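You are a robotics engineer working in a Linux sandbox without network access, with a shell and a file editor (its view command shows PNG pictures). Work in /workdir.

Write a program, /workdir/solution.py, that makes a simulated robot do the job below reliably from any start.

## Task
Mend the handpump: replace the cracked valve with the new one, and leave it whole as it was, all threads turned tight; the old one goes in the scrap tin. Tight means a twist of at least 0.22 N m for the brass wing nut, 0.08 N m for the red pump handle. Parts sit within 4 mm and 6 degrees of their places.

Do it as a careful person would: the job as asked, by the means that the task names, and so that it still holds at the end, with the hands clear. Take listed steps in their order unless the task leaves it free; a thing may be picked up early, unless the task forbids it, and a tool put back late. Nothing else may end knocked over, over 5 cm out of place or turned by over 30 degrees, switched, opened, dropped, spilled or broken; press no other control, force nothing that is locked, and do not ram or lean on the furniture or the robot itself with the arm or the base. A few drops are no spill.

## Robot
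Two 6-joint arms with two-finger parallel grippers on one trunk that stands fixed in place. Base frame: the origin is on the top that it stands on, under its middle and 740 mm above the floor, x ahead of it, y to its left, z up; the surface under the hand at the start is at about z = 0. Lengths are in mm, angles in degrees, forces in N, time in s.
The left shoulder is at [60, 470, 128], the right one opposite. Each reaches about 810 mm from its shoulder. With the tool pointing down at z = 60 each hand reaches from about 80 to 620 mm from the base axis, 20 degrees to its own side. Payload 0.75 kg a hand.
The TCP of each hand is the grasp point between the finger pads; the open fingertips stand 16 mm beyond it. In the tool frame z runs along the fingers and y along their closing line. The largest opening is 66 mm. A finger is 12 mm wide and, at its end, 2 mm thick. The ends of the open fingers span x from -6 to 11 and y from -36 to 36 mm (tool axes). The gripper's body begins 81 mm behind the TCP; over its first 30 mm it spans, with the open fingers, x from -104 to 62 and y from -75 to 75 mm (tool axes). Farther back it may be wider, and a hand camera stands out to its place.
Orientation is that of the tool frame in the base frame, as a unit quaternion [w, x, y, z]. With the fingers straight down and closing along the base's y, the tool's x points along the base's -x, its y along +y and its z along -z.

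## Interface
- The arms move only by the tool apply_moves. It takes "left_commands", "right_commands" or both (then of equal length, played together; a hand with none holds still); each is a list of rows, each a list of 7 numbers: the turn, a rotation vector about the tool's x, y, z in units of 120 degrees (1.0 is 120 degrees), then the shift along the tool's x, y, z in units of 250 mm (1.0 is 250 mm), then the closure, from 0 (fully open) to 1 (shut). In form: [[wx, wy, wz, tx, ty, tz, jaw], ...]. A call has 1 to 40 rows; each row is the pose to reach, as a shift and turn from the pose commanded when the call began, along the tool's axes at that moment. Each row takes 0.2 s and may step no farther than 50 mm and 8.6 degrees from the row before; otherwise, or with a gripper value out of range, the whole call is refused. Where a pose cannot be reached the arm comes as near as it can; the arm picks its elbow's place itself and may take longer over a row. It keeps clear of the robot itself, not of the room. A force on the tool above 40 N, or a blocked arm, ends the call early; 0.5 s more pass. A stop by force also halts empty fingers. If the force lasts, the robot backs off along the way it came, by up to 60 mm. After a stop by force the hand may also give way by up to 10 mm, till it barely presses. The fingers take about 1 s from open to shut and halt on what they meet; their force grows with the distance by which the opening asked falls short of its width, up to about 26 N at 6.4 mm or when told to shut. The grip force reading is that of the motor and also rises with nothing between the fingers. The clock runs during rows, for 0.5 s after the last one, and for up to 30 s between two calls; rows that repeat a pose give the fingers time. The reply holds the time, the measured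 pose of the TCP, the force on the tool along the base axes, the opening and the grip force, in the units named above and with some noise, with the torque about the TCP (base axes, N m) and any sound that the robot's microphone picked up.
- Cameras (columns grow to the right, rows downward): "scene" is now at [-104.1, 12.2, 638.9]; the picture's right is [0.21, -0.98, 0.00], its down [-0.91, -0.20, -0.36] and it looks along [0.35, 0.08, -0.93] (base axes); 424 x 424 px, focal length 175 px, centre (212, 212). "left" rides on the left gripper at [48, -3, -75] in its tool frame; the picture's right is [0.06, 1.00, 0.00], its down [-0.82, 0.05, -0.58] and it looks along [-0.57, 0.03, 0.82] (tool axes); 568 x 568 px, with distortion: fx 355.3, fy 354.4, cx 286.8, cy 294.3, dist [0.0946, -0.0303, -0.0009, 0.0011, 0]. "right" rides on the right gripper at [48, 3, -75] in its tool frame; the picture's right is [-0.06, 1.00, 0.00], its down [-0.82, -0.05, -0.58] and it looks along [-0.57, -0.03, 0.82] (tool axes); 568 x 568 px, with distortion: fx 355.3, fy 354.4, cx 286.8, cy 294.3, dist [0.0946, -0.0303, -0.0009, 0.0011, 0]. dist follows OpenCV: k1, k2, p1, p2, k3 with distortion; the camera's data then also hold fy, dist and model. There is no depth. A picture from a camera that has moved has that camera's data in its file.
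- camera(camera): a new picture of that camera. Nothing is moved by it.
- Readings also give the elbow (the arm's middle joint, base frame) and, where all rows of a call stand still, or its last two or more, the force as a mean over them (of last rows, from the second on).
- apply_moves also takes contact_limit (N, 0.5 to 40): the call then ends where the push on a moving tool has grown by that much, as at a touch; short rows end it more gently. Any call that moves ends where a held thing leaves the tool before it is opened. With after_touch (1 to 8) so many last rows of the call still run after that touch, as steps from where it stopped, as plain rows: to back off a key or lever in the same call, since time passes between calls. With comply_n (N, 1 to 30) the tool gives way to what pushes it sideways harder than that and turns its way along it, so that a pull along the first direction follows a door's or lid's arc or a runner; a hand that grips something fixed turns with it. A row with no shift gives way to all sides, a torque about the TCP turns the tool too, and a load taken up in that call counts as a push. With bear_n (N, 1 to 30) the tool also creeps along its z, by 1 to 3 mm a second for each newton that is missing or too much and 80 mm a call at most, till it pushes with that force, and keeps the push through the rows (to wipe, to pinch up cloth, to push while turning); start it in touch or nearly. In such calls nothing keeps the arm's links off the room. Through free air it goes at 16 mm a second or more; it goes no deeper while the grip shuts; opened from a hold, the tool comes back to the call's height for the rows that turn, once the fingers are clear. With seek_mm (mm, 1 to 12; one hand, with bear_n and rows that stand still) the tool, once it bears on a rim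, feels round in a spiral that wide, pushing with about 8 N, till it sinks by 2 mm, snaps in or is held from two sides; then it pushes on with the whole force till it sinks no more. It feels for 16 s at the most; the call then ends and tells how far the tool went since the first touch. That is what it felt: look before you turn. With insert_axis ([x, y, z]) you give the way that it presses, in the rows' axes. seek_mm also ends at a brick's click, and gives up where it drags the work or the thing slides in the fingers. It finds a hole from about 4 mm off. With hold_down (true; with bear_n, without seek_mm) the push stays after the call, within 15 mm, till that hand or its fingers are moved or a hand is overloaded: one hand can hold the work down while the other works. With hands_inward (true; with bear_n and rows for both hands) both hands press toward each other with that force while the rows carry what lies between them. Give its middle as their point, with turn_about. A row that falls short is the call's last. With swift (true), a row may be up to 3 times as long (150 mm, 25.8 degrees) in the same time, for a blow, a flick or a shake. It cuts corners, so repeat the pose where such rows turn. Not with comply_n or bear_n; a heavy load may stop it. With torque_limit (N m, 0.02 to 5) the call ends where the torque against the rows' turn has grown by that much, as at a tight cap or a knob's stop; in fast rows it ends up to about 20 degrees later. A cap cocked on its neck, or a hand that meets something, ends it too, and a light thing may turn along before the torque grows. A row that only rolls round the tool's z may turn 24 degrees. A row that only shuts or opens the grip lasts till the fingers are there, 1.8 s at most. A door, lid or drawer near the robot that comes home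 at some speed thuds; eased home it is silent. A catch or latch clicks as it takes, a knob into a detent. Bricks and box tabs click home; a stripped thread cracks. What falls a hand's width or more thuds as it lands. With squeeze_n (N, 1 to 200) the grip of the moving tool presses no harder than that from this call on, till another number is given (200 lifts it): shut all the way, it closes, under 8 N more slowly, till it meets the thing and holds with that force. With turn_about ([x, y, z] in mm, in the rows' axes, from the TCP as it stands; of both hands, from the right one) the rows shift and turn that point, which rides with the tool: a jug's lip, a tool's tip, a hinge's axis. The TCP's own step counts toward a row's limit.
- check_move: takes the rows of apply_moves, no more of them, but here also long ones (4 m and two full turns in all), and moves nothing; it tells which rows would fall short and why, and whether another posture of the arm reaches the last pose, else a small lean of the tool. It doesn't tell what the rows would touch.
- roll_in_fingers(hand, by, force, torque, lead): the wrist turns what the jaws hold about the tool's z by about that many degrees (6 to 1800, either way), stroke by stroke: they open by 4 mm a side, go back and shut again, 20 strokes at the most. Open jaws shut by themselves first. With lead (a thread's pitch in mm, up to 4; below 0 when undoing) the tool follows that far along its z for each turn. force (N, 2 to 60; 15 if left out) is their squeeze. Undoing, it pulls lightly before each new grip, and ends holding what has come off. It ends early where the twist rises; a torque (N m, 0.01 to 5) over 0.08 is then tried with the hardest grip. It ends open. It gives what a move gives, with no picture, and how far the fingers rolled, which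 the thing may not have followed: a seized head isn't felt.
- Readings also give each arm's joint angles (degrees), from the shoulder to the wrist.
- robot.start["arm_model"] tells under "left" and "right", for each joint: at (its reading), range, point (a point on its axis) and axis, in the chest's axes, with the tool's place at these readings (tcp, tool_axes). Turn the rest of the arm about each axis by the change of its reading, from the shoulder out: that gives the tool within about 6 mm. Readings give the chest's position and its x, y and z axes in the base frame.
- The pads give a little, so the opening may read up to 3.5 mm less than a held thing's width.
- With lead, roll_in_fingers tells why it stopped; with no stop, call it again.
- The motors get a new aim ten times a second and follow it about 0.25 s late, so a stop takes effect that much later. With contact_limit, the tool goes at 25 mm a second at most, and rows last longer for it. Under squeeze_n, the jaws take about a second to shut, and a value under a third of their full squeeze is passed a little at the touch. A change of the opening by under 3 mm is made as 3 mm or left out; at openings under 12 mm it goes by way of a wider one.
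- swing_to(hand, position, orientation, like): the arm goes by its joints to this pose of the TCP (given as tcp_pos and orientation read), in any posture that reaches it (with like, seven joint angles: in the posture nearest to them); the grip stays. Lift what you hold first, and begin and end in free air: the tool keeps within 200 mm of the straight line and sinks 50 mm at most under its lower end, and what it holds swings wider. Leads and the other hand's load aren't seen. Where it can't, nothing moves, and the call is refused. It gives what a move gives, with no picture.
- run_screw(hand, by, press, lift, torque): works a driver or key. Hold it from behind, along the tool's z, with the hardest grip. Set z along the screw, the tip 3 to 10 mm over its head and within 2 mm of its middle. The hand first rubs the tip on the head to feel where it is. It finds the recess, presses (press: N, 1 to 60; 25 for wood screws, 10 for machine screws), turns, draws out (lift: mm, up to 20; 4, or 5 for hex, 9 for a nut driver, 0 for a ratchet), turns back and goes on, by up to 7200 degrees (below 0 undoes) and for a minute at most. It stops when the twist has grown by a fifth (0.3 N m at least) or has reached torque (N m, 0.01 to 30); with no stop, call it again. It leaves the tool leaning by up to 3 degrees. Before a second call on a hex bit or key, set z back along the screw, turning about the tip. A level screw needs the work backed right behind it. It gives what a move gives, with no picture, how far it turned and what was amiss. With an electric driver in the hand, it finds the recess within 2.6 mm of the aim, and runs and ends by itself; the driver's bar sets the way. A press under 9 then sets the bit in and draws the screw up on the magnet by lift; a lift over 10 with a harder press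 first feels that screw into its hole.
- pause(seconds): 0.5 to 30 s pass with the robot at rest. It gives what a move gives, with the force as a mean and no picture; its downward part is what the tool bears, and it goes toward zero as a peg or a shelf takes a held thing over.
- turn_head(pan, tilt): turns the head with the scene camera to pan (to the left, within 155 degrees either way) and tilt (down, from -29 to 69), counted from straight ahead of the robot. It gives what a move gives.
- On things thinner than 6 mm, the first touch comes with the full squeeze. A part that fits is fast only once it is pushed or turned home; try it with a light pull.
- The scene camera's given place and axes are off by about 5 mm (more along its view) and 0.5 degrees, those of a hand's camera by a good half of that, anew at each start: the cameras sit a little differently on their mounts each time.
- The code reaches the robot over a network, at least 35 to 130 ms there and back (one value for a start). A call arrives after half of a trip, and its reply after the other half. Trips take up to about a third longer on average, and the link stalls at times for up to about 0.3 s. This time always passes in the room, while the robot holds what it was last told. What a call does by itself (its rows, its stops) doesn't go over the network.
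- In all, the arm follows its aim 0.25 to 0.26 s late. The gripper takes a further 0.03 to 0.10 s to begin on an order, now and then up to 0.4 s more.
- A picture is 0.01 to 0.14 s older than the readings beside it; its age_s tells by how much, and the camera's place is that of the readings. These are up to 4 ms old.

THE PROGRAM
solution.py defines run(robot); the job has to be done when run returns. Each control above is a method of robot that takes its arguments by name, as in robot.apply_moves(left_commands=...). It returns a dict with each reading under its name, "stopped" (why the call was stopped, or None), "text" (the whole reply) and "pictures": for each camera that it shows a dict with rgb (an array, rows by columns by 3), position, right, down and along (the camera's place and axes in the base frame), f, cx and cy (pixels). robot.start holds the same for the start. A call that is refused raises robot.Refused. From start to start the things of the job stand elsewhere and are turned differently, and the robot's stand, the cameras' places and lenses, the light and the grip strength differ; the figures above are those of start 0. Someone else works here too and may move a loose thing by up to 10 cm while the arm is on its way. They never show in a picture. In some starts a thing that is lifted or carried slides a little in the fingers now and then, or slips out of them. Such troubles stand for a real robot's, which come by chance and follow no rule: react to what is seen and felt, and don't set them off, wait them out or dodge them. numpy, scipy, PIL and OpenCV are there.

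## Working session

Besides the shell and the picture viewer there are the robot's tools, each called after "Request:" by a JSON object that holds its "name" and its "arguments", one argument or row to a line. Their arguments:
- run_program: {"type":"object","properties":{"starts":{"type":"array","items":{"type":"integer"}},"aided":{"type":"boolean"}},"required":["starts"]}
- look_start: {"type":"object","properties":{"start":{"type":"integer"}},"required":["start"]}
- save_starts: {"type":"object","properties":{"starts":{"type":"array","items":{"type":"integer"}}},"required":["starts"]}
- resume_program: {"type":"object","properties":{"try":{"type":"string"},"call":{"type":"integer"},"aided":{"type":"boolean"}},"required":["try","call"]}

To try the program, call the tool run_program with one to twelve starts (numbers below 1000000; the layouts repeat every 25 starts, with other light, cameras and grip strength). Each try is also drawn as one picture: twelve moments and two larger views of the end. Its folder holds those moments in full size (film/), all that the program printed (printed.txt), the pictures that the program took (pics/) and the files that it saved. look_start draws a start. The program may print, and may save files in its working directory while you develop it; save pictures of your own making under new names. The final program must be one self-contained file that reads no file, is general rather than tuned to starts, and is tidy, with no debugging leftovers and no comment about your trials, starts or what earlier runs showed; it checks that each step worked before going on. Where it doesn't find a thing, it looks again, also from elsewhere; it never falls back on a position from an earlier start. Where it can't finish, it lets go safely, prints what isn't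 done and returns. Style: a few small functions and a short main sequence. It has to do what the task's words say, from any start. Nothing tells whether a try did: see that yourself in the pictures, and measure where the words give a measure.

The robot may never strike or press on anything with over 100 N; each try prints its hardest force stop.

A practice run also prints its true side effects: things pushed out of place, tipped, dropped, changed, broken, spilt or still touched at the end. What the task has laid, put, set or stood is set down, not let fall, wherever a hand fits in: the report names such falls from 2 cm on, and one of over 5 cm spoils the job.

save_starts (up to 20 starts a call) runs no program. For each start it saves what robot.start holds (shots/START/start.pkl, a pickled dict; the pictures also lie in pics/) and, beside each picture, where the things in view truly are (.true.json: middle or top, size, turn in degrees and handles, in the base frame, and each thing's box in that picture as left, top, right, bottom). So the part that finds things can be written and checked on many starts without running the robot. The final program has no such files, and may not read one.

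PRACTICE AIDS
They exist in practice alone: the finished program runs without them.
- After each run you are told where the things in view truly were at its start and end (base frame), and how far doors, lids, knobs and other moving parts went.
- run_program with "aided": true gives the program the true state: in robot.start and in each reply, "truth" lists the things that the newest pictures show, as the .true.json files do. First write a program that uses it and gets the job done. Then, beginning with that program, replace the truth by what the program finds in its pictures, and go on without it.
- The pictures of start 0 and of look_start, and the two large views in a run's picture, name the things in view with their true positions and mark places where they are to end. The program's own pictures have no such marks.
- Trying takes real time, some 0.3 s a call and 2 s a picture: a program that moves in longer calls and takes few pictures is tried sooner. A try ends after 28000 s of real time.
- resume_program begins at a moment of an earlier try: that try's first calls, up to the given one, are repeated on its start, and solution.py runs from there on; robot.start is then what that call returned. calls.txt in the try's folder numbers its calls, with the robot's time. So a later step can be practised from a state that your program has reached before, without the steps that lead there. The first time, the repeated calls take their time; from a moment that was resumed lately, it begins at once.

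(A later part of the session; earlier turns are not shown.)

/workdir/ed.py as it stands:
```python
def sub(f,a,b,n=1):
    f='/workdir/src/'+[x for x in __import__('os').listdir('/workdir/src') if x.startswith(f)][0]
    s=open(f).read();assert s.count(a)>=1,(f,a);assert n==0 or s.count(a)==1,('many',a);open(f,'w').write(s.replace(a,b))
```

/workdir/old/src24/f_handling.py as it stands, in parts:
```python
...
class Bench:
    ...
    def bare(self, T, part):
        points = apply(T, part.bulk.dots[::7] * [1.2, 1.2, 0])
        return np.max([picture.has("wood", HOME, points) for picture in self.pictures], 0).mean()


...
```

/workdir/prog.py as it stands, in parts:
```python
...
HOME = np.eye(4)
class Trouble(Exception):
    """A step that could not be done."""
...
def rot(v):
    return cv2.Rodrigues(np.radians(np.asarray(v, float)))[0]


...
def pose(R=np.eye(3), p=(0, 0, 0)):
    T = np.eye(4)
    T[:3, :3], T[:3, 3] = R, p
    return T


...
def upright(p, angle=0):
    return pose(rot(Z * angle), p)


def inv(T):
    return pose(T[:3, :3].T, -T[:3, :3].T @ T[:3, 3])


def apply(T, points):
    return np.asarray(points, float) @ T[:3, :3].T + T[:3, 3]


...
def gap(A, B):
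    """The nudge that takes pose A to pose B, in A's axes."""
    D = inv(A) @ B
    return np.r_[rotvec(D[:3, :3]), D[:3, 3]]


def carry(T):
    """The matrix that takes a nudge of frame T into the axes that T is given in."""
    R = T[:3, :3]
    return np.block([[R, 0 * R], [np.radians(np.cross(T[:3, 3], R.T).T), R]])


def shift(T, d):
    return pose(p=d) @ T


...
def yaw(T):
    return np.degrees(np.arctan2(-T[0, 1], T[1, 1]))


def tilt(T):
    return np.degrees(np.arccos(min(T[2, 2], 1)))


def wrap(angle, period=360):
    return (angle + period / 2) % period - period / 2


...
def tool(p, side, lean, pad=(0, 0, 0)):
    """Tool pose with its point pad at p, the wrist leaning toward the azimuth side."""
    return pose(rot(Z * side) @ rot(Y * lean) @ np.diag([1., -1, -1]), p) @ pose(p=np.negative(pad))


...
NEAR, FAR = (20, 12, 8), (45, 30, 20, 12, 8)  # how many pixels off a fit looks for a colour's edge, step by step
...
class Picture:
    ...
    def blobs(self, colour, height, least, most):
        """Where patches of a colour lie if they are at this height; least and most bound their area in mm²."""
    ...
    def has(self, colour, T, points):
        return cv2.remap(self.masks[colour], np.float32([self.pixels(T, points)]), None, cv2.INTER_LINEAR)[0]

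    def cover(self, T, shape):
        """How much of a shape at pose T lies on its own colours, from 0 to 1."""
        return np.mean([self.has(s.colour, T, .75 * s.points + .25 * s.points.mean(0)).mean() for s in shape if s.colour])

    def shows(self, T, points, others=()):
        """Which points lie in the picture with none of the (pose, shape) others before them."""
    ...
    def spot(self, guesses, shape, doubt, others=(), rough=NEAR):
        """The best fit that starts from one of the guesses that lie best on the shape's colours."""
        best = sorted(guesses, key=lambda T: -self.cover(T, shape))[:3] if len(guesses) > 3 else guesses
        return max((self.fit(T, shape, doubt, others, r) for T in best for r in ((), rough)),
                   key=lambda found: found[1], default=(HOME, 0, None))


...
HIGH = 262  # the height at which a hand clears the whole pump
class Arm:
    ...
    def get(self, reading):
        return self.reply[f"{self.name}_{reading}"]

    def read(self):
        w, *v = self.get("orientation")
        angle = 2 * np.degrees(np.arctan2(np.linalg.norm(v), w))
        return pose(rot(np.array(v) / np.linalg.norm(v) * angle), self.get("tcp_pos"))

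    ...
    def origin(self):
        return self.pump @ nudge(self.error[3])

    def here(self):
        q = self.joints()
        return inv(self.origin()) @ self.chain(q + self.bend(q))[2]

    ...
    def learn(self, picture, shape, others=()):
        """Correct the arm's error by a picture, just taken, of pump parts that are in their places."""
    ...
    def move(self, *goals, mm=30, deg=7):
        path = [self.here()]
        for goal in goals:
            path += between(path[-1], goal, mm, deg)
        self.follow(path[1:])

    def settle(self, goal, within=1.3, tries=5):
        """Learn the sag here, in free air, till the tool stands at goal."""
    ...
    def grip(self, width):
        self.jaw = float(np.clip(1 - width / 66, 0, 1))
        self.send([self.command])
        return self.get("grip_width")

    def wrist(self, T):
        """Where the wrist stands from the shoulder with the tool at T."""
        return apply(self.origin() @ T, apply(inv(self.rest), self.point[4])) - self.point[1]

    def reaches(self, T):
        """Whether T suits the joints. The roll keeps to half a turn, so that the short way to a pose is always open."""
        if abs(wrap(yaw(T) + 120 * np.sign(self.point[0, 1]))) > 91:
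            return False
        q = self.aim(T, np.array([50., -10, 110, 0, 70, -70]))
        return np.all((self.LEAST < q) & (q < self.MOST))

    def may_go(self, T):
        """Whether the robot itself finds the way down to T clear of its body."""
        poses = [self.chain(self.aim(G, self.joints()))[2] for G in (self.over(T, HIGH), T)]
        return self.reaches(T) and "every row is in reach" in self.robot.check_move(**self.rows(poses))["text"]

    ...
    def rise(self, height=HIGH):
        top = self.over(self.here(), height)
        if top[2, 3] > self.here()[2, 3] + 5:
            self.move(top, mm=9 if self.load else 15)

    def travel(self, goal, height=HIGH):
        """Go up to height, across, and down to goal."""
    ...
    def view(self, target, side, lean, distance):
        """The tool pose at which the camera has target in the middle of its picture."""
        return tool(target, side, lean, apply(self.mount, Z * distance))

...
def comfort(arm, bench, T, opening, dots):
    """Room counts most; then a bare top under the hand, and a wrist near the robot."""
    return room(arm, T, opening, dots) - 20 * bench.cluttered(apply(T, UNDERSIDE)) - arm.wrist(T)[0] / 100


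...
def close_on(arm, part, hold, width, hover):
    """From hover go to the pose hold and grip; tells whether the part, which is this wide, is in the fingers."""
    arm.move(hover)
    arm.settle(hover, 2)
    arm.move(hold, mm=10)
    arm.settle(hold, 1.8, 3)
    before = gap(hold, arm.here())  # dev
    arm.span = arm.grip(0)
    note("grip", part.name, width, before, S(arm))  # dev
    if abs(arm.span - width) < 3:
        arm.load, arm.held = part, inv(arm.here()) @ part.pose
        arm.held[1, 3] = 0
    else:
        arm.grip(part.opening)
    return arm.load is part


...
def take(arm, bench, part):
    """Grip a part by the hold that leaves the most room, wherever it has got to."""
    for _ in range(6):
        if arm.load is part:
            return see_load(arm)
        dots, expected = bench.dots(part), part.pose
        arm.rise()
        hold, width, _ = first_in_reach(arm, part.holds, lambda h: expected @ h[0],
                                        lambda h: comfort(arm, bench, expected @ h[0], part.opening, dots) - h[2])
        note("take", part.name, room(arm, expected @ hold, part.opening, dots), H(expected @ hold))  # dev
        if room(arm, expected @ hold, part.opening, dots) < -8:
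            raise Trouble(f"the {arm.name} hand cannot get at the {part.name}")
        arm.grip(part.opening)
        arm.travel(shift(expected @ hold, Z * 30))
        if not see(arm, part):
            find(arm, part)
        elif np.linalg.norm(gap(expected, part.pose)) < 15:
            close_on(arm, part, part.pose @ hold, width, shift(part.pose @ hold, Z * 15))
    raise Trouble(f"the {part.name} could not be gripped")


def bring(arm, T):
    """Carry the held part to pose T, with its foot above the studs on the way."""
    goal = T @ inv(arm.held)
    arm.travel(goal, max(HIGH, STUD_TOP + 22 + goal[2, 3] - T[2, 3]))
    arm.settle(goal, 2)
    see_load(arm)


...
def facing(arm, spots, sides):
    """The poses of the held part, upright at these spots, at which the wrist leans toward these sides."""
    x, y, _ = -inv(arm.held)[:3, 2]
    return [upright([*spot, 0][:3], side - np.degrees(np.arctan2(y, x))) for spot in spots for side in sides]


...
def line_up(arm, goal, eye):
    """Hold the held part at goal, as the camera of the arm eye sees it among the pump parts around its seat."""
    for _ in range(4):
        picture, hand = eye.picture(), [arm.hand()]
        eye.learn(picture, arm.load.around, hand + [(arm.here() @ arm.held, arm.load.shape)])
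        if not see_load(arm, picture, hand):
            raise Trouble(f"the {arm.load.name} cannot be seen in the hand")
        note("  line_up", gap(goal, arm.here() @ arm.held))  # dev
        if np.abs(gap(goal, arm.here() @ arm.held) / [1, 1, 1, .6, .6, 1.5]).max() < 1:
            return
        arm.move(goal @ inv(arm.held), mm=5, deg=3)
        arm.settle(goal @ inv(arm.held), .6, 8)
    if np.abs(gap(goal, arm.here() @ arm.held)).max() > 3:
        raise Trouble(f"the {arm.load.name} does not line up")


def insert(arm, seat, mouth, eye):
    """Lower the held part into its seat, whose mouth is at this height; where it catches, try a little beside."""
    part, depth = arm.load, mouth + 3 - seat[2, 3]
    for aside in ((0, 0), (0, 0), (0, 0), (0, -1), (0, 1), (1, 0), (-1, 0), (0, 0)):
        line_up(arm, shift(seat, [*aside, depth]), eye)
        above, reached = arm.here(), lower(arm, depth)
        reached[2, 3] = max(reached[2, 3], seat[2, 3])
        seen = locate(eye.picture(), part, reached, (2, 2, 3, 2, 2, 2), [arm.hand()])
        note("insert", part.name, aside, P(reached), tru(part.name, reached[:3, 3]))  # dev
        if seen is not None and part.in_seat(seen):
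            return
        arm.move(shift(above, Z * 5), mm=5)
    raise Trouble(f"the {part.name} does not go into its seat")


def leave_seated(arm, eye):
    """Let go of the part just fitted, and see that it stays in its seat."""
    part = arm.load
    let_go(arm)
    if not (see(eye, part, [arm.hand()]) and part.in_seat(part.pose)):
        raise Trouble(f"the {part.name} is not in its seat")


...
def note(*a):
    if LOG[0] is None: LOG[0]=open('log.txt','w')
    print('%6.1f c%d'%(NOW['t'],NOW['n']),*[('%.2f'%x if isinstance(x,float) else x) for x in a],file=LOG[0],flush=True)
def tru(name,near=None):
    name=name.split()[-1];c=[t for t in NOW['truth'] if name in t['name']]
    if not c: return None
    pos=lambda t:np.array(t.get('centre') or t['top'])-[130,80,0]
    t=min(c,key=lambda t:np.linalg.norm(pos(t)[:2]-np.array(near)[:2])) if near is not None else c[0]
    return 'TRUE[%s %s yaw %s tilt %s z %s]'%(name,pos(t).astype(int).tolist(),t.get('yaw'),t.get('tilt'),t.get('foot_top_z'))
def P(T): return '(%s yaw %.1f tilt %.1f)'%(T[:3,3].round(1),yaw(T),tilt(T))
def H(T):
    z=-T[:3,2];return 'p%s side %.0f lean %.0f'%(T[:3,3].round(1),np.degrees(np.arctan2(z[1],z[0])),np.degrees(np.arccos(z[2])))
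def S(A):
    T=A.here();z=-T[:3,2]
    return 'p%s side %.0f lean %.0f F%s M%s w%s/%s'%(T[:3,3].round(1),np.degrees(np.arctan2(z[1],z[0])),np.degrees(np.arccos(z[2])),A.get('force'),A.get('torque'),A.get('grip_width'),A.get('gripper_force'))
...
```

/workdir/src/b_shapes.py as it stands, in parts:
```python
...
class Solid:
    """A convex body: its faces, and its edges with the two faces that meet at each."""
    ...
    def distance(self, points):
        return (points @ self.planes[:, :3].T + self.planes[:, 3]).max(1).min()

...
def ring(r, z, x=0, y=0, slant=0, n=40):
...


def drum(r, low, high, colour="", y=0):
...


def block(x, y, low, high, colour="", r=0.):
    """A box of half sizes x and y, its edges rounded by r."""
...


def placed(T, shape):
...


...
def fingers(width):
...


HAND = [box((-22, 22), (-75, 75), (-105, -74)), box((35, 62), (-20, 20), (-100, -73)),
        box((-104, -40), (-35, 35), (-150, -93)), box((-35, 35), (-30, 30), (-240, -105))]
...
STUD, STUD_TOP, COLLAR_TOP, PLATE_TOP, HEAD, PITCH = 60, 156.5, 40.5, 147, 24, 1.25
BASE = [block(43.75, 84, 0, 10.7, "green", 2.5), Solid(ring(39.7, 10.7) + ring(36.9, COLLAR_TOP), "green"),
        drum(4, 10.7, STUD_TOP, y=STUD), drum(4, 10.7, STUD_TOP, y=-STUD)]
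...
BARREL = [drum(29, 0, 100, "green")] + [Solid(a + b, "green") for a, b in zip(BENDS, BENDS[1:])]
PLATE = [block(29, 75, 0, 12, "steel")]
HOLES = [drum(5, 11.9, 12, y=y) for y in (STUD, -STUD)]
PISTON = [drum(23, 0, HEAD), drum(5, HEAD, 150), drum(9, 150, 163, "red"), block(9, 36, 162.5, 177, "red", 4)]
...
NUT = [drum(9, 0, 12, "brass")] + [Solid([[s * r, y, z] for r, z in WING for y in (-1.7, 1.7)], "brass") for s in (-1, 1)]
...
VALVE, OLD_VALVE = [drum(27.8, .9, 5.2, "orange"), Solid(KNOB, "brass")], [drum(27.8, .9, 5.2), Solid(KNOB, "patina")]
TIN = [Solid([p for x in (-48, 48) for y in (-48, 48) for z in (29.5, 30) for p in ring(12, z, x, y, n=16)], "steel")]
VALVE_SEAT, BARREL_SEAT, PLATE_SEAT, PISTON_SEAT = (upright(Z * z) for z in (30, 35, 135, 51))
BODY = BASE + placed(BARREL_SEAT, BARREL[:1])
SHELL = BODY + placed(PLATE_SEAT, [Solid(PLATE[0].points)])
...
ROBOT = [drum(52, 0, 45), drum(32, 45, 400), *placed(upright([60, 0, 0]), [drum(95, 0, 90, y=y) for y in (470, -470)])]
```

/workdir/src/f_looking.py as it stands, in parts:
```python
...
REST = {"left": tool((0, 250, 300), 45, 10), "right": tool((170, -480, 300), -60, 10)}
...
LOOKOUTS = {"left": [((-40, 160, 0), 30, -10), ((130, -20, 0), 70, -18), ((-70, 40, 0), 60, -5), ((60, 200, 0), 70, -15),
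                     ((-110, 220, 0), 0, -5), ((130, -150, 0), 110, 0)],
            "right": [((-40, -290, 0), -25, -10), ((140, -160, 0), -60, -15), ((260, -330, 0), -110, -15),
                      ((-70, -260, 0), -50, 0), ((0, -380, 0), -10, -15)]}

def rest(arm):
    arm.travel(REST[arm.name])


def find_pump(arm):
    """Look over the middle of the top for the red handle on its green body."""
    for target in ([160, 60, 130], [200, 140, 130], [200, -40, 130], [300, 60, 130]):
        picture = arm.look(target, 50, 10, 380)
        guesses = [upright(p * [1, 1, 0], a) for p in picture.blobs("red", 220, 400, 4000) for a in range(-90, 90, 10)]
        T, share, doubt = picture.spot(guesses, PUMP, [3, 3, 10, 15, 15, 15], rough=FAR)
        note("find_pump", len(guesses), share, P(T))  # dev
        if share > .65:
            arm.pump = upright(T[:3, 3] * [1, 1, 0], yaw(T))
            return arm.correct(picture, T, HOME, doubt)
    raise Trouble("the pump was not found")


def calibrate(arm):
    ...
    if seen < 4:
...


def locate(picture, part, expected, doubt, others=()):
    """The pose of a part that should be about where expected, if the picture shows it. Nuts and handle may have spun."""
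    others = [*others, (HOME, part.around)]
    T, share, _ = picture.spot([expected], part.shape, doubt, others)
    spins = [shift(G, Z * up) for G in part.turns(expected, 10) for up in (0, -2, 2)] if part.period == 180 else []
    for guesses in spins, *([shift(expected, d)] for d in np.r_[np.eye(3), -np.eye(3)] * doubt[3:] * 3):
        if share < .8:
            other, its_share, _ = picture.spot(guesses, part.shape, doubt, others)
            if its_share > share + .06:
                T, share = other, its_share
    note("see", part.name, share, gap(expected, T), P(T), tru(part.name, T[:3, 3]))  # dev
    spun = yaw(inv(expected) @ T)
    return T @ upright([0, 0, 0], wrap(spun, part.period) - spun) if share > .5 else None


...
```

```bash
cd /workdir && cat > src/e_parts.py <<'E'

# ---------------------------------------------------------------- the things on the top

class Part:
    """A loose thing: its last known pose, its seat among the pump parts around, and the ways it can rest on the top.

    It looks the same after a turn by period. A hold is a tool pose in the part's frame, the part's width there and a
    mark against that hold. The job needs one of holds; the spare ones serve to bring the part within their reach."""

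    def __init__(self, name, shape, period, seat=HOME, around=BASE, holds=(), spare=(), fallen=(), opening=52, more=()):
        self.name, self.shape, self.period, self.rests = name, shape, period, [HOME, *fallen]
        self.seat, self.pose, self.around = seat, seat, around
        self.holds, self.spare, self.opening = list(holds), list(spare), opening
        self.bulk = Solid(np.vstack([solid.points for solid in [*shape, *more]]))

    def over_seat(self):
        return np.linalg.norm((self.pose - self.seat)[:2, 3]) < 10 and tilt(self.pose) < 20

    def in_seat(self, T):
        return np.all(np.abs(T - self.seat)[:3, 3] < [7, 7, 2.5]) and tilt(T) < 4


def clearance(T, opening, dots):
    """How far the open hand at T stays from the dots."""
    near = apply(inv(T), dots)
    return min(solid.distance(near) for solid in HAND + fingers(opening))


def lying(radius, roll):
    """The two ways in which a round part lies on its side, along x, propped on a wing or spout."""
    return [pose(rot(Y * 90) @ rot(Z * way * roll), Z * radius) for way in (1, -1)]


def holds_across(rests, point, pad, width):
    return [(inv(rest) @ tool(point, side, lean, pad), width, 0)
            for rest in rests for side in (0, 180) for lean in (-42, -20, 0, 20, 45)]


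def holds_around(height, leans, pad, width):
    return [(tool(Z * height, side, lean, pad), width, 0) for side in range(0, 360, 10) for lean in leans]


def knob_holds(*leans):
    return holds_around(14, leans, (3.5, 0, 11), 20.5)


def nut_hold(nut, side):
    """The hold on a nut from this side, a multiple of 90 degrees from its wings: by the wing tips or by the hub."""
    if round((yaw(nut) - side) / 90) % 2:
        return tool(nut[:3, 3] + Z * 15.5, side, 48, (3, 0, 8)), 38.8, 15
    return tool(nut[:3, 3] + Z * 10.5, side, 48, (3.5, 0, 11)), 16.8, 0


def handle_hold(side):
    return tool(Z * 169, side, 55, (3.5, 0, 6)), 17.2, abs(wrap(side - 90, 180)) / 3


def wing_nut(name, y):
    from_above = [(tool(Z * 15.5, side, lean, (3, 0, 10)), 38.8, 0) for side in (90, 270) for lean in (-25, 0, 25)]
    return Part(f"{name} wing nut", NUT, 180, upright([0, y, PLATE_TOP], 90), SHELL,
                [nut_hold(HOME, side) for side in (0, 90, 180, 270)],
                from_above + holds_across(lying(9, 68), (5, 0, 4.5), (3.5, 0, 16), 16.8), lying(9, 68))


def barrel():
    spout = np.vstack([solid.dots for solid in BARREL[1:]])
    spare = holds_around(91, (-20, 21, 42), (3.5, 0, 8), 57) + holds_across(lying(29, 105), (46, 0, 29), (3.5, 0, 8), 57)
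    return Part("barrel", BARREL, 360, BARREL_SEAT, BASE, [(tool(Z * 91, 55, 21, (3.5, 0, 8)), 57, 0)],
                [hold for hold in spare if clearance(hold[0], 66, spout) > 0],
                [*lying(29, 105), pose(rot(X * 180), Z * 100)], 66)


class Bench:
    """The arms, what is known to stand on the top, and pictures that show where it is bare."""

    def __init__(self, left, right):
        self.arms, self.nuts = (left, right), {"left": wing_nut("left", STUD), "right": wing_nut("right", -STUD)}
        self.piston = Part("piston", PISTON, 180, PISTON_SEAT, SHELL,
                           [handle_hold(side + skew) for side in (90, -90) for skew in (0, 25, -25)],
                           opening=60, more=[drum(80, HEAD, HEAD + 12)])
        self.plate, self.barrel = Part("plate", PLATE + HOLES, 180, PLATE_SEAT, BODY), barrel()
        self.old, self.new = (Part(name, shape, 1, VALVE_SEAT, BASE, knob_holds(27), knob_holds(0, 42, 56), opening=40)
                              for name, shape in (("cracked valve", OLD_VALVE), ("new valve", VALVE)))
        self.tin = Part("scrap tin", TIN, 90, more=[drum(60, 0, 1)])
        self.parts = [*self.nuts.values(), self.piston, self.barrel, self.old, self.new, self.tin]
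        self.fixed, self.pictures = np.vstack([solid.dots for solid in BASE + placed(inv(left.origin()), ROBOT)]), []

    def dots(self, but):
        return np.vstack([self.fixed] + [apply(p.pose, p.bulk.dots) for p in self.parts if p is not but])

    def cluttered(self, points):
        """How much of the top under these points was never seen bare, from 0 to 1."""
        return 1 - np.max([picture.has("wood", HOME, points * [1, 1, 0]) for picture in self.pictures], 0).mean()

E
python3 - <<'E'
s=open('/workdir/src/f_looking.py').read()
head=s[:s.index('def rest(arm)')]
mid=s[s.index('def find_pump'):s.index('def locate')]
open('/workdir/src/f_looking.py','w').write(head+'''def rest(arm):
    if np.linalg.norm(gap(REST[arm.name], arm.here())) > 40:
        arm.travel(REST[arm.name])


def make_way(arm, bench):
    for other in bench.arms:
        if other is not arm:
            rest(other)


'''+mid+'''def spread(T, doubt):
    """The covariance, in T's axes, of turns and shifts that are in doubt along the pump's axes."""
    axes = carry(pose(T[:3, :3].T))
    return axes @ np.diag(np.square(doubt)) @ axes.T


def levelled(T):
    return upright(T[:3, 3], yaw(T)) if tilt(T) < 8 else T


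def locate(picture, part, expected, doubt, others=()):
    """The pose of a part that should be about where expected, if the picture shows it. Nuts and handle may have spun."""
    search = part.shape, spread(expected, doubt), [*others, (HOME, part.around)]
    T, share, _ = picture.spot([expected], *search)
    spins = [expected @ upright(Z * up, a) for a in range(0, 180, 10) for up in (0, -2, 2) if part.period == 180]
    for guesses in spins, *([shift(expected, d)] for d in np.r_[np.eye(3), -np.eye(3)] * doubt[3:] * 3):
        if share < .8:
            other, its_share, _ = picture.spot(guesses, *search)
            if its_share > share + .06:
                T, share = other, its_share
    note("see", part.name, share, gap(expected, T), P(T), tru(part.name, T[:3, 3]))  # dev
    spun = yaw(inv(expected) @ T)
    return T @ upright([0, 0, 0], wrap(spun, part.period) - spun) if share > .5 else None


def see(arm, part, others=(), doubt=(1, 1, 15, 4, 4, 1)):
    """Measure a part that should be about where it was; tells whether it is there."""
    T = locate(arm.picture(), part, part.pose, doubt, others)
    if T is not None:
        part.pose = levelled(T)
    return T is not None


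def guesses(picture, bench, part):
    """For each patch of the part's colour and each way of resting there: the part's poses, turned all round."""
    solid = max((solid for solid in part.shape if solid.colour), key=lambda solid: np.ptp(solid.points, axis=0)[:2].prod())
    area = np.sort(np.ptp(solid.points, axis=0))[1:].prod()
    known = [(other.pose, other.shape) for other in bench.parts if other is not part]
    for level in {0, BASE_TOP, part.seat[2, 3]}:
        for rest in part.rests:
            middle = apply(rest, solid.points.mean(0))
            for blob in picture.blobs(solid.colour, level + middle[2], area / 5, area * 4)[:6]:
                if (level == 0 or np.linalg.norm(blob[:2]) < 85) and picture.shows(HOME, blob[None], known):
                    yield [upright(blob, a) @ shift(rest, -middle) for a in range(0, 360 if tilt(rest) else part.period, 15)]


def recognise(picture, bench, part):
    """Look for a part all over a picture, upright or fallen; tells whether it was found."""
    best = .7
    for poses in guesses(picture, bench, part):
        T, share, _ = picture.spot(poses, part.shape, spread(poses[0], [2, 2, 15, 15, 15, 2]), [(HOME, BASE)], FAR)
        note("spot", part.name, share, picture.cover(T, part.shape), picture.shows(T, part.bulk.dots).mean(), P(T), tru(part.name, T[:3, 3]))  # dev
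        if share > best and picture.cover(T, part.shape) > .4 and picture.shows(T, part.bulk.dots).mean() > .7:
            best, part.pose = share, levelled(T)
    return best > .7


def look_out(arm, lookout):
    arm.travel(arm.view(*lookout, 390))
    return arm.picture()


def find(arm, bench, part):
    """Look for a part from high up: first with this hand and near where it was, then all over the top."""
    views = [(hand, lookout) for hand in bench.arms for lookout in LOOKOUTS[hand.name]]
    for hand, lookout in sorted(views, key=lambda v: np.linalg.norm(v[1][0] - part.pose[:3, 3]) + 200 * (v[0] is not arm)):
        make_way(hand, bench)
        if recognise(look_out(hand, lookout), bench, part):
            note("found", part.name, P(part.pose), tru(part.name, part.pose[:3, 3]))  # dev
            return make_way(arm, bench)
    raise Trouble(f"the {part.name} was not found")


def survey(left, right):
    """Learn where the pump, the new valve and the tin are, and how each arm errs."""
    find_pump(left)
    pictures = {}
    for arm in (left, right):
        calibrate(arm)
        pictures[arm] = [look_out(arm, lookout) for lookout in LOOKOUTS[arm.name]]
        rest(arm)
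        right.pump = right.pump if arm is right else left.origin()
    bench = Bench(left, right)
    bench.pictures = pictures[left] + pictures[right]
    for arm, part in ((left, bench.new), (right, bench.tin)):
        if not any(recognise(picture, bench, part) for picture in pictures[arm]):
            find(arm, bench, part)
    return bench

''')
E
cat > src/g_handling.py <<'E'

# ---------------------------------------------------------------- taking, carrying and setting down

UNDERSIDE = np.array([[x, y, z] for x, z in ((20, -30), (30, -55), (60, -75), (60, -100)) for y in range(-60, 61, 20)])
CORNERS = np.vstack([solid.points for solid in HAND + fingers(66)])
SPOTS = [(-10, 165), (20, 210), (45, -150), (100, -160), (140, -40), (195, -158), (215, -130), (200, -380), (300, -250), (270, -380)]


def room(arm, T, opening, dots):
    """How far the hand at T stays from the dots, if it is above the top and the arm can stand there."""
    return min(clearance(T, opening, dots), 22) if apply(T, CORNERS)[:, 2].min() > -5 and arm.reaches(T) else -99


def comfort(arm, bench, T, opening, dots):
    """Room counts most; then a bare top under the hand, and a wrist near the robot."""
    space = room(arm, T, opening, dots)
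    return space - 20 * bench.cluttered(apply(T, UNDERSIDE)) - arm.wrist(T)[0] / 100 if space > -8 else -99


def free_places(bench, part):
    """The poses in which a part can rest on the bare top for a while."""
    dots = bench.dots(part)
    poses = [upright([*spot, 0], a) @ rest for spot in SPOTS for a in range(0, 360, 30) for rest in part.rests]
    return [T for T in poses if part.bulk.distance(apply(inv(T), dots)) > 15 and bench.cluttered(apply(T, part.bulk.dots)) < .2]


def next_grip(arm, bench, part, holds):
    """The hand and hold to grip a part with. Where arm cannot have one of holds yet, also the places to move it to."""
    dots, grips, goals, places = bench.dots(part), [(arm, hold) for hold in holds], [], []

    def suits(hand, hold, T):
        return room(hand, T @ hold[0], part.opening, dots) > 10

    for _ in range(4):
        scores = [comfort(hand, bench, part.pose @ hold[0], part.opening, dots) - hold[2] - 3 * (hand is not arm) for hand, hold in grips]
        for score, (hand, hold) in sorted(zip(scores, grips), key=lambda pair: -pair[0])[:12]:
            if score > -40 and hand.may_go(part.pose @ hold[0]):
                note("take", part.name, hand.name, score, len(goals), H(part.pose @ hold[0]))  # dev
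                return hand, hold, goals
        places = places or free_places(bench, part)
        goals = [T for T in places if any(suits(*grip, T) for grip in grips)]
        grips = [(hand, hold) for hand in bench.arms for hold in part.holds + part.spare if any(suits(hand, hold, T) for T in goals)]
    raise Trouble(f"no hand can get at the {part.name}")


def close_on(arm, part, hold, width, hover):
    """From hover go to the pose hold and grip; tells whether the part, which is this wide, is in the fingers."""
    arm.move(hover)
    arm.settle(hover, 2)
    arm.move(hold, mm=10)
    arm.settle(hold, 1.8, 3)
    before = gap(hold, arm.here())  # dev
    arm.span = arm.grip(0)
    note("grip", part.name, width, before, S(arm))  # dev
    if abs(arm.span - width) < 3:
        arm.load, arm.held = part, inv(arm.here()) @ part.pose
        arm.held[1, 3] = (inv(hold) @ part.pose)[1, 3]
    else:
        arm.grip(part.opening)
    return arm.load is part


def let_go(arm):
    part, arm.load = arm.load, None
    part.pose = levelled(arm.here() @ arm.held)
    arm.grip(part.opening)


def pick_up(arm, bench, part, hold, width, _):
    """Go over a part and grip it if it is still there; if not, find it. Tells whether the hand holds it."""
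    expected = part.pose
    make_way(arm, bench)
    arm.rise()
    arm.grip(part.opening)
    arm.travel(shift(expected @ hold, Z * 30))
    if not see(arm, part):
        find(arm, bench, part)
    elif np.linalg.norm(gap(expected, part.pose)) < 15:
        close_on(arm, part, part.pose @ hold, width, shift(part.pose @ hold, Z * 15))
    return arm.load is part


def take(arm, bench, part, holds=None):
    """Grip a part by one of its holds. If need be, first stand it up or move it to where that can be done."""
    for _ in range(12):
        if arm.load is part:
            return
        hand, hold, goals = next_grip(arm, bench, part, holds or part.holds)
        if pick_up(hand, bench, part, *hold) and goals:
            put(hand, bench, goals)
    raise Trouble(f"the {part.name} could not be gripped")


def bring(arm, T):
    """Carry the held part to pose T, with its foot above the studs on the way."""
    goal = T @ inv(arm.held)
    arm.travel(goal, max(HIGH, STUD_TOP + 22 + goal[2, 3] - T[2, 3]))
    arm.settle(goal, 2)


def lower(arm, height):
    """Go straight down till the held part is at this height or stands on something; gives the part's pose."""
    start = arm.here()
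    way = (start @ arm.held)[2, 3] - height
    for down in np.arange(2, way + 12, 2):
        arm.move(shift(start, -Z * down))
        sunk = start[2, 3] - arm.here()[2, 3]
        note("  down", down, gap(start, arm.here()) @ carry(pose(start[:3, :3])).T, arm.get("force"))  # dev
        if sunk > way or down > sunk + 12 or arm.get("force")[2] > 5:
            break
    arm.move(shift(arm.here(), -Z))
    return arm.here() @ arm.held


def facing(arm, spots, sides):
    """The poses of the held part, upright at these spots, at which the wrist leans toward these sides."""
    x, y, _ = -inv(arm.held)[:3, 2]
    return [upright([*spot, 0][:3], side - np.degrees(np.arctan2(y, x))) for spot in spots for side in sides]


def best_place(arm, bench, places):
    """Of these poses for the held part, the one that leaves the most room and lies best on the bare top."""
    part, dots = arm.load, bench.dots(arm.load)

    def score(T):
        space = min(comfort(arm, bench, T @ inv(arm.held), part.opening, dots), part.bulk.distance(apply(inv(T), dots)))
        return space - 40 * bench.cluttered(apply(T, 1.2 * part.bulk.dots)) - tilt(T) / 5

    for T in sorted(places, key=score, reverse=True)[:12]:
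        if score(T) > -90 and arm.may_go(T @ inv(arm.held)):
            note("place", part.name, score(T), P(T), H(T @ inv(arm.held)))  # dev
            return T
    raise Trouble(f"there is no place for the {part.name}")


def set_down(arm, bench, place):
    """Set the held part down at a place just under it, and see where it stands."""
    part = arm.load
    arm.move(shift(place, Z * 8) @ inv(arm.held), mm=8)
    lower(arm, place[2, 3] - 2)
    let_go(arm)
    part.pose[2, 3] = place[2, 3]
    arm.move(shift(arm.here(), Z * 30), mm=10)
    if not see(arm, part):
        find(arm, bench, part)


def put(arm, bench, places):
    place = best_place(arm, bench, places)
    bring(arm, shift(place, Z * 20))
    set_down(arm, bench, place)


def put_aside(arm, bench, part, spots, sides):
    take(arm, bench, part)
    put(arm, bench, facing(arm, spots, sides))


def line_up(arm, goal, eye):
    """Hold the held part at goal, as the camera of the arm eye sees it among the pump parts around its seat."""
    part = arm.load
    for _ in range(4):
        picture, hand = eye.picture(), [arm.hand()]
        eye.learn(picture, part.around, hand + [(arm.here() @ arm.held, part.shape)])
        T = locate(picture, part, arm.here() @ arm.held, (4, 4, 8, 2, 2, 3), hand)
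        if T is None:
            raise Trouble(f"the {part.name} cannot be seen in the hand")
        arm.held = inv(arm.here()) @ T
        note("  line_up", gap(goal, T))  # dev
        if np.abs(gap(goal, T) / [1, 1, 1, .6, .6, 1.5]).max() < 1:
            return
        arm.move(goal @ inv(arm.held), mm=5, deg=3)
        arm.settle(goal @ inv(arm.held), .6, 8)
    if np.abs(gap(goal, arm.here() @ arm.held)).max() > 3:
        raise Trouble(f"the {part.name} does not line up")


def insert(arm, seat, mouth, eye):
    """Lower the held part into its seat, whose mouth is at this height; where it catches, try a little beside."""
    part = arm.load
    for aside in ((0, 0), (0, 0), (0, 0), (0, -1), (0, 1), (1, 0), (-1, 0), (0, 0)):
        line_up(arm, shift(seat, [*aside, mouth + 3 - seat[2, 3]]), eye)
        above, reached = arm.here(), lower(arm, seat[2, 3] + .5)
        reached[2, 3] = max(reached[2, 3], seat[2, 3])
        seen = locate(eye.picture(), part, reached, (2, 2, 3, 2, 2, 2), [arm.hand()])
        note("insert", part.name, aside, P(reached), tru(part.name, reached[:3, 3]))  # dev
        if seen is not None and part.in_seat(seen):
            return
        arm.move(shift(above, Z * 5), mm=5)
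    raise Trouble(f"the {part.name} does not go into its seat")


def leave_seated(arm, eye):
    """Let go of the part just fitted, and see that it stays in its seat."""
    part = arm.load
    let_go(arm)
    if not (see(eye, part, [arm.hand()]) and part.in_seat(part.pose)):
        raise Trouble(f"the {part.name} is not in its seat")

E
python3 - <<'E'
import sys;sys.path.insert(0,'/workdir')
from ed import sub
sub('b','STUD, STUD_TOP, COLLAR_TOP, PLATE_TOP, HEAD, PITCH = 60, 156.5, 40.5, 147, 24, 1.25','STUD, STUD_TOP, BASE_TOP, COLLAR_TOP, PLATE_TOP, HEAD, PITCH = 60, 156.5, 10.7, 40.5, 147, 24, 1.25')
sub('b','''BASE = [block(43.75, 84, 0, 10.7, "green", 2.5), Solid(ring(39.7, 10.7) + ring(36.9, COLLAR_TOP), "green"),
        drum(4, 10.7, STUD_TOP, y=STUD), drum(4, 10.7, STUD_TOP, y=-STUD)]''','''BASE = [block(43.75, 84, 0, BASE_TOP, "green", 2.5), Solid(ring(39.7, BASE_TOP) + ring(36.9, COLLAR_TOP), "green"),
        drum(4, BASE_TOP, STUD_TOP, y=STUD), drum(4, BASE_TOP, STUD_TOP, y=-STUD)]''')
sub('d','''        if abs(wrap(yaw(T) + 120 * np.sign(self.point[0, 1]))) > 91:
            return False
''','''        wrist = self.wrist(T)
        if abs(wrap(yaw(T) + 120 * np.sign(self.point[0, 1]))) > 91 or wrist[0] < 0 or np.linalg.norm(wrist) > self.REACH + 10:
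            return False
''')
sub('a','np.arccos(min(T[2, 2], 1))','np.arccos(np.clip(T[2, 2], -1, 1))')
E
```

```text
(no output)
```

```bash
cd /workdir && ls runs | grep -E '^02[3-9]' | tr '\n' ' '; echo; grep -vE "PIC|  down" runs/024_start3/log.txt | tail -34 | sed -E 's/ +/ /g; s/TRUE\[nut//; s/\[[^]]*\] \(\[/([/' | cut -c1-175
```

```text
023_start0 023_start10 023_start3 023_start5 024_start0 024_start10 024_start3 024_start5 025_start0 025_start10 025_start13 025_start21 025_start5 025_start9 026_start13 027_start5 028_start5 029_start5 
 578.6 c422 turned p[ 4. 60.5 170.8] side 1 lean 48 F[-2.8, 2.7, -1.2] M[-0.21, -0.08, 0.09] w16.8/32.9
 582.9 c425 see nut 0.76 ([ 0.3 60.7 150.1] yaw 2.3 tilt 0.7)  [0, 60, 160] yaw 179.0 tilt 0 z [149.0, 172.0]]
 586.3 c428 grip nut 38.80 [-0.46 0.15 -0.3 -0.85 1.36 0.31] p[ 0.7 62.8 173.4] side 91 lean 48 F[-1.1, 7.0, 1.1] M[0.13, 0.09, -0.02] w38.9/33.1
 589.3 c429 turned p[ 2.2 60.7 172.7] side 2 lean 49 F[-2.6, 5.1, -4.9] M[-0.12, 0.04, 0.09] w38.9/33.4
 593.4 c432 see nut 0.79 ([ 0.4 60.4 149.8] yaw -88.5 tilt 0.8)  [0, 60, 160] yaw 90.0 tilt 0 z [149.0, 172.0]]
 597.2 c436 grip nut 16.80 [-0.27 -0.3 -0.09 -1.05 0.66 1.09] p[ 0.6 63.6 171.3] side 94 lean 48 F[0.6, 5.5, 0.3] M[0.1, -0.03, 0.11] w16.8/33.2
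 600.2 c437 turned p[ 2.9 60.4 170.4] side 2 lean 48 F[-2.4, 5.9, -2.2] M[-0.21, -0.02, 0.08] w16.8/33.0
 604.8 c440 see nut 0.76 ([ 0.7 60.3 149.2] yaw 177.0 tilt 0.7)  [0, 60, 160] yaw -1.0 tilt 0 z [148.0, 171.0]]
 605.9 c442 see nut 0.82 ([ 0.5 59.9 149.4] yaw 179.0 tilt 0.0)  [0, 60, 160] yaw -1.0 tilt 0 z [148.0, 171.0]]
 609.5 c446 grip nut 38.80 [ 0.05 -0.07 0.31 -0.59 -0.33 0.47] p[ 0.9 63.5 172.7] side 87 lean 48 F[1.0, 0.4, 2.5] M[0.01, 0.01, -0.03] w38.9/32.9
 612.3 c447 turned p[ 2.6 60.5 171.9] side 2 lean 48 F[-1.2, 3.9, -3.8] M[-0.4, 0.01, 0.09] w38.9/32.8
 616.5 c450 see nut 0.82 ([ 0.4 60.2 148.9] yaw 95.1 tilt 0.2)  [0, 60, 160] yaw -86.0 tilt 0 z [148.0, 171.0]]
 619.5 c453 grip nut 16.80 [-0.06 -0.2 -0.13 -0.02 0.7 0.18] p[ 0.5 64.7 169.1] side 95 lean 48 F[0.7, 4.8, -0.2] M[0.01, 0.05, 0.02] w16.8/33.5
 622.5 c454 turned p[ 4.1 60.8 168.6] side 2 lean 48 F[-2.3, 4.1, -3.4] M[-0.13, 0.0, 0.08] w16.8/33.2
 626.8 c457 see nut 0.77 ([ 0.2 60.2 148.8] yaw 8.2 tilt 0.5)  [0, 60, 159] yaw -177.0 tilt 0 z [148.0, 171.0]]
 629.7 c460 grip nut 38.80 [ 0.01 -0.13 -0.13 0.05 0.41 -0.3 ] p[ 0.6 63.1 172.5] side 93 lean 48 F[0.9, 9.0, 0.3] M[0.1, 0.2, 0.09] w38.9/33.5
 632.7 c461 turned p[ 2.2 60.5 172. ] side 1 lean 48 F[-3.1, 4.7, -3.0] M[-0.38, -0.01, 0.07] w38.9/33.2
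 637.0 c464 see nut 0.85 ([ 0.6 60.5 148.3] yaw -87.6 tilt 0.6)  [0, 60, 159] yaw 91.0 tilt 0 z [148.0, 171.0]]
 640.1 c467 grip nut 16.80 [ 0.02 0.31 -0.03 0.3 -0.08 -0.22] p[ 0.3 65. 169.8] side 95 lean 48 F[1.4, 3.2, -0.3] M[0.03, 0.03, 0.02] w16.8/32.6
 643.1 c468 turned p[ 4. 60.9 169. ] side 2 lean 49 F[-3.9, 8.4, -2.7] M[-0.08, 0.06, 0.05] w16.8/32.9
 647.4 c471 see nut 0.81 ([ 0.3 60.1 148. ] yaw 179.1 tilt 1.0)  [0, 60, 159] yaw -2.0 tilt 0 z [147.0, 170.0]]
 651.4 c475 grip nut 38.80 [-0.08 -0.19 0.18 -0.44 0.05 0.79] p[ 0.8 63.8 170.8] side 90 lean 48 F[1.8, -2.2, 0.8] M[0.05, 0.07, -0.09] w38.9/32.5
 654.7 c476 STOP stopped in row 12 (left hand): the torque grew by the amount asked; the commanded pose is now the measured one
 654.7 c476 turned p[ 3.1 60.3 170. ] side 2 lean 48 F[0.9, 0.3, 1.2] M[0.07, -0.08, -0.02] w38.9/32.4
 658.9 c479 see nut 0.85 ([ -0. 60.3 147.8] yaw 95.7 tilt 1.4)  [0, 60, 158] yaw -84.0 tilt 0 z [147.0, 170.0]]
 663.7 c484 grip nut 16.80 [-0.09 0.06 0.48 0.03 -0.65 -0.24] p[ 0.4 65.9 168.4] side 93 lean 48 F[0.6, 3.5, -0.3] M[-0.04, 0.21, -0.09] w16.8/33.0
 664.8 c485 tighten -4.00 -3.65 p[ 0.8 66. 168.5] side 89 lean 48 F[-1.3, -0.9, -2.2] M[-0.08, 0.06, 0.16] w16.8/33.1  [0, 60, 158] yaw -84.0 tilt 0 z [147.0, 170.0]]
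 665.8 c486 tighten -8.00 -7.86 p[ 1.1 65.5 168.2] side 85 lean 48 F[-0.5, 3.7, 0.2] M[0.0, 0.0, 0.12] w16.6/32.7  [0, 60, 158] yaw -84.0 tilt 0 z [147.0, 170.0]]
 666.7 c487 tighten -12.00 -12.21 p[ 1.4 65. 168.4] side 80 lean 48 F[-1.0, 4.0, -0.9] M[0.08, 0.23, -0.01] w16.1/33.3  [0, 60, 158] yaw -84.0 tilt 0 z [147.0, 170.0]]
 667.7 c488 tighten -16.00 -15.68 p[ 1.8 65.1 168.5] side 77 lean 49 F[-0.5, -1.0, -2.0] M[0.01, 0.0, 0.11] w15.9/33.0  [0, 60, 158] yaw -84.0 tilt 0 z [147.0, 170.0]]
 668.7 c489 tighten -20.00 -19.80 p[ 2. 65.9 168.2] side 73 lean 49 F[-1.5, -0.4, -1.3] M[0.04, -0.04, 0.28] w15.9/33.0  [0, 60, 158] yaw -84.0 tilt 0 z [147.0, 170.0]]
 669.6 c490 tighten -24.00 -23.43 p[ 2.2 65. 168.5] side 69 lean 49 F[-2.7, 4.0, 0.1] M[0.06, -0.19, 0.66] w16.1/33.0  [0, 60, 158] yaw -84.0 tilt 0 z [147.0, 170.0]]
 672.3 c494 see nut 0.85 ([ -0.4 58.9 147.4] yaw 95.9 tilt 1.4)  [0, 60, 158] yaw -84.0 tilt 0 z [147.0, 170.0]]
 673.5 c495 END real 1130.76
```

```bash
cd /workdir && ./lg 30 2 "see|grip |turned|tighten|STOP|TROUBLE" 200 11 12 | tail -66 | head -25 | sed -E 's/p\[[^]]*\] //; s/\[[^]]*\] \(\[/([/; s/T\[nut \[[^]]*\]/T/; s/lean [0-9]+ //' | cut -c1-130; echo; ./lg 30 2 "see|grip |turned|tighten|STOP|TROUBLE" 200 12 13 | tail -42 | sed -E 's/p\[[^]]*\] //; s/\[[^]]*\] \(\[/([/; s/T\[nut \[[^]]*\]/T/; s/lean [0-9]+ //' | cut -c1-130
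```

```text
1685.1 c1326 turned side 2 F[-1.5, 2.8, -4.6] M[0.11, 0.09, 0.11] w16.8/32.6
1689.4 c1329 see left nut 0.72 ([-0.4 59.5 146.3] yaw -176.2 t0.1) T yaw 5.0 t0 z [146.0, 169.0]]
1694.0 c1334 grip left nut 38.80 [-0.13 0.15 -0.25 -0.38 0.19 0.6 ] side 94 F[0.8, 0.0, 3.0] M[-0.02, 0.08, -0.06] w38.8/32.9
1702.4 c1335 turned side 2 F[-2.2, 2.9, -4.1] M[0.05, 0.06, 0.1] w38.8/33.0
1706.9 c1338 see left nut 0.78 ([-0.8 59.6 146. ] yaw 93.5 t0.0) T yaw -86.0 t0 z [146.0, 169.0]]
1710.5 c1341 grip left nut 16.80 [-0.25 -0.05 -0.28 -0.58 -0.72 -0.06] side 93 F[-0.3, 3.7, 0.4] M[0.05, -0.02, -0.03] w16.8/33.2
1716.5 c1342 turned side 2 F[-2.1, 2.8, -7.0] M[-0.01, -0.02, 0.09] w16.8/33.1
1720.9 c1345 see left nut 0.78 ([0. 59.6 145.8] yaw 2.8 t0.0) T yaw -175.0 t0 z [145.0, 168.0]]
1724.2 c1348 grip left nut 38.80 [0.27 0.08 -0.14 -0.73 0.8 -0.65] side 93 F[-1.8, 7.6, 0.0] M[0.02, 0.16, 0.02] w38.8/33.1
1729.4 c1349 turned side 2 F[-2.5, 6.3, -2.9] M[-0.13, 0.06, 0.08] w38.8/33.3
1733.5 c1352 see left nut 0.75 ([-0.4 59.6 145.3] yaw -86.1 t0.0) T yaw 94.0 t0 z [145.0, 168.0]]
1736.7 c1355 grip left nut 16.80 [-0.05 -0.03 -0.17 0.79 1.55 -0.18] side 91 F[-1.0, 5.4, 0.1] M[0.02, 0.0, 0.07] w16.8/33.8
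1742.3 c1356 turned side 1 F[-1.5, 2.7, -3.1] M[-0.07, -0.03, 0.05] w16.0/33.0
1746.6 c1359 see left nut 0.74 ([-0.5 59.7 145.2] yaw -164.8 t0.0) T yaw 17.0 t0 z [145.0, 168.0]]
1748.0 c1361 see left nut 0.81 ([-0.3 59.6 145.3] yaw -164.5 t0.0) T yaw 17.0 t0 z [145.0, 168.0]]
1751.9 c1365 grip left nut 38.80 [0.27 0.07 0.16 -0.29 -0.87 -0.46] side 95 F[0.2, 3.6, 0.2] M[0.03, -0.02, 0.04] w38.2/32.6
1753.8 c1366 STOP  3 (left hand): the torque grew by the amount asked side 86 F[0.2, 6.1, 2.7] M[0.03, 0.21, -0.15] w38.2/32.7 T y
1754.6 c1367 tighten 0.00 -0.03 side 86 F[-1.2, 14.2, 3.5] M[0.17, 0.07, -0.13] w38.2/33.0 T yaw 8.0 t0 z [145.0, 168.0]]
1755.4 c1368 tighten -2.00 -1.69 side 84 F[-2.2, 5.7, 0.7] M[0.07, -0.03, -0.13] w37.2/32.8 T yaw 10.0 t0 z [145.0, 168.0]]
1756.2 c1369 tighten -4.00 -3.38 side 82 F[-0.3, 2.2, -0.9] M[0.01, -0.06, -0.03] w36.8/33.1 T yaw 10.0 t0 z [145.0, 168.0]]
1756.9 c1370 tighten -6.00 -5.49 side 80 F[-2.6, 0.1, -2.7] M[0.01, -0.1, 0.02] w36.4/32.7 T yaw 10.0 t0 z [145.0, 168.0]]
1757.7 c1371 tighten -8.00 -7.48 side 78 F[-1.7, -2.4, -2.7] M[-0.05, 0.0, -0.03] w35.8/33.1 T yaw 10.0 t0 z [145.0, 168.0]]
1758.4 c1372 tighten -10.00 -9.94 side 76 F[-3.3, -2.3, -3.9] M[-0.01, -0.09, -0.1] w35.2/32.6 T yaw 11.0 t0 z [145.0, 168.0]]
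1759.2 c1373 tighten -12.00 -11.69 side 74 F[-1.7, -1.9, -2.9] M[-0.01, -0.07, -0.16] w34.4/33.8 T yaw 11.0 t0 z [145.0, 168.0]]
1759.9 c1374 TROUBLE the left nut slipped from the left hand side 72 F[-10.0, 3.1, -2.4] M[-0.17, 0.48, -0.51] w30.4/8.3

2015.6 c1575 turned side -79 F[0.6, 1.8, -0.3] M[-0.02, 0.02, -0.02] w16.0/33.1
2019.9 c1578 see right nut 0.86 ([-0.7 -59.5 151.2] yaw -61.1 t0.1) T yaw 119.0 t0 z [152.0, 175.0]]
2022.6 c1580 see right nut 0.80 ([-0.1 -59.8 152.2] yaw -59.4 t0.0) T yaw 119.0 t0 z [152.0, 175.0]]
2026.0 c1583 grip right nut 16.80 [0.16 -0.22 -0.03 -0.96 0.87 -1.12] side -61 F[-1.7, -1.5, -0.1] M[-0.03, -0.07, 0.02] w16.8/33.
2027.9 c1584 turned side -79 F[0.6, 2.7, -0.2] M[-0.04, 0.05, 0.03] w16.0/32.1
2032.2 c1587 see right nut 0.77 ([-0.8 -59.3 150.9] yaw -63.6 t0.1) T yaw 118.0 t0 z [152.0, 175.0]]
2035.2 c1589 see right nut 0.82 ([-0.3 -60. 152.2] yaw -63.3 t0.0) T yaw 118.0 t0 z [152.0, 175.0]]
2038.2 c1592 grip right nut 16.80 [0.09 -0.09 -0.03 -1.12 0.79 -0.66] side -64 F[0.0, 1.3, 0.5] M[0.13, -0.03, 0.11] w16.8/32.9
2040.1 c1593 turned side -79 F[0.6, 2.4, -0.2] M[-0.04, 0.05, 0.06] w16.0/33.4
2044.4 c1596 see right nut 0.76 ([-1. -59.9 151.1] yaw -63.8 t0.1) T yaw 118.0 t0 z [152.0, 175.0]]
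2047.4 c1598 see right nut 0.80 ([-0.3 -59.7 152.2] yaw -62.3 t0.0) T yaw 119.0 t0 z [152.0, 175.0]]
2050.4 c1601 grip right nut 16.80 [0.15 0.11 0.07 1.1 -1.02 -0.38] side -64 F[-1.3, -5.3, 0.5] M[0.04, -0.08, -0.09] w16.8/32.7
2052.3 c1602 turned side -80 F[1.3, 1.2, -0.6] M[-0.07, 0.05, -0.01] w16.0/32.9
2056.7 c1605 see right nut 0.73 ([-1. -59.9 150.9] yaw -65.8 t0.1) T yaw 117.0 t0 z [152.0, 175.0]]
2059.8 c1607 see right nut 0.84 ([-0.3 -59.8 152.2] yaw -62.6 t0.1) T yaw 118.0 t0 z [152.0, 175.0]]
2063.0 c1610 grip right nut 16.80 [0.06 -0.05 -0.14 -1.12 -0.7 -0.93] side -66 F[0.3, -6.8, 3.1] M[-0.09, -0.09, -0.09] w16.8/32.9
2064.7 c1611 turned side -79 F[1.1, 1.0, -0.4] M[-0.01, -0.04, 0.02] w16.0/33.0
2069.3 c1614 see right nut 0.82 ([-0.8 -59.5 150.9] yaw -63.6 t0.1) T yaw 119.0 t0 z [152.0, 175.0]]
2072.0 c1616 see right nut 0.81 ([-0.5 -60. 152.3] yaw -61.2 t0.1) T yaw 120.0 t0 z [152.0, 175.0]]
2075.3 c1619 grip right nut 16.80 [-0.22 -0.26 0.49 -0.93 0.14 0.26] side -63 F[-0.1, -3.1, 0.0] M[0.02, 0.01, 0.04] w16.8/33.1
2076.9 c1620 turned side -79 F[1.2, 2.1, 0.1] M[-0.02, -0.02, -0.02] w16.0/33.3
2081.3 c1623 see right nut 0.78 ([-1. -59.8 150.9] yaw -64.4 t0.1) T yaw 119.0 t0 z [152.0, 175.0]]
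2084.3 c1625 see right nut 0.73 ([-0.3 -59.8 152.2] yaw -59.3 t0.1) T yaw 120.0 t0 z [152.0, 175.0]]
2087.5 c1628 grip right nut 16.80 [-0.05 0.03 -0.09 -0.94 1.34 -0.46] side -65 F[-0.1, -3.5, 0.0] M[0.04, 0.01, 0.06] w16.8/32.6
2089.3 c1629 turned side -80 F[0.4, 2.2, 0.4] M[-0.08, 0.03, 0.0] w16.0/32.8
2093.6 c1632 see right nut 0.75 ([-1.1 -59.9 150.9] yaw -64.9 t0.1) T yaw 118.0 t0 z [152.0, 175.0]]
2096.6 c1634 see right nut 0.84 ([-0.4 -59.9 152.2] yaw -61.7 t0.1) T yaw 119.0 t0 z [152.0, 175.0]]
2099.6 c1637 grip right nut 16.80 [0.19 -0.35 -0.27 -1.39 0.67 -0.48] side -65 F[-0.8, -3.8, -0.8] M[-0.02, 0.03, -0.02] w16.8/33.
2101.3 c1638 turned side -80 F[1.7, 1.9, -0.4] M[-0.04, 0.13, 0.04] w16.0/33.4
2105.6 c1641 see right nut 0.84 ([-0.6 -59.5 151.2] yaw -63.4 t0.1) T yaw 117.0 t0 z [152.0, 175.0]]
2108.4 c1643 see right nut 0.86 ([-0.2 -59.9 152.3] yaw -62.4 t0.1) T yaw 118.0 t0 z [152.0, 175.0]]
2111.2 c1646 grip right nut 16.80 [-0.2 0.15 0.11 0.52 0.81 0.1 ] side -63 F[0.7, -5.8, 2.1] M[-0.05, 0.06, -0.04] w16.8/32.8
2113.6 c1647 turned side -79 F[0.7, -0.7, -0.2] M[-0.05, 0.02, 0.11] w16.6/32.6
2117.9 c1650 see right nut 0.82 ([-0.7 -59.4 151.1] yaw -71.4 t0.1) T yaw 109.0 t0 z [152.0, 175.0]]
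2118.9 c1652 see right nut 0.84 ([-0. -59.2 151.4] yaw -69.8 t0.1) T yaw 109.0 t0 z [152.0, 175.0]]
2124.5 c1658 grip right nut 38.80 [0.04 0.07 -0.08 0. -0.06 -0.13] side 7 F[3.9, 6.8, 0.8] M[-0.09, -0.08, 0.06] w38.4/33.2
2127.8 c1659 STOP  9 (right hand): the held thing left the tool side -26 F[0.1, 0.6, 1.8] M[-0.03, 0.01, -0.13] w15.6/33.5 T yaw 1
2127.8 c1659 TROUBLE the right nut slipped from the right hand side -26 F[0.1, 0.6, 1.8] M[-0.03, 0.01, -0.13] w15.6/33.5
2133.6 c1665 see right nut 0.41 ([-5.1 -57.7 150.3] yaw -41.1 t0.0) T yaw 132.0 t0 z [152.0, 175.0]]
2138.9 c1669 TROUBLE the right hand has no way there side 120 F[-0.3, -1.5, -1.6] w51.6/0.1
2138.9 c1669 TROUBLE the right hand has no way there side 120 F[-0.3, -1.5, -1.6] w51.6/0.1
2138.9 c1669 TROUBLE the right hand has no way there side 120 F[-0.3, -1.5, -1.6] w51.6/0.1
```

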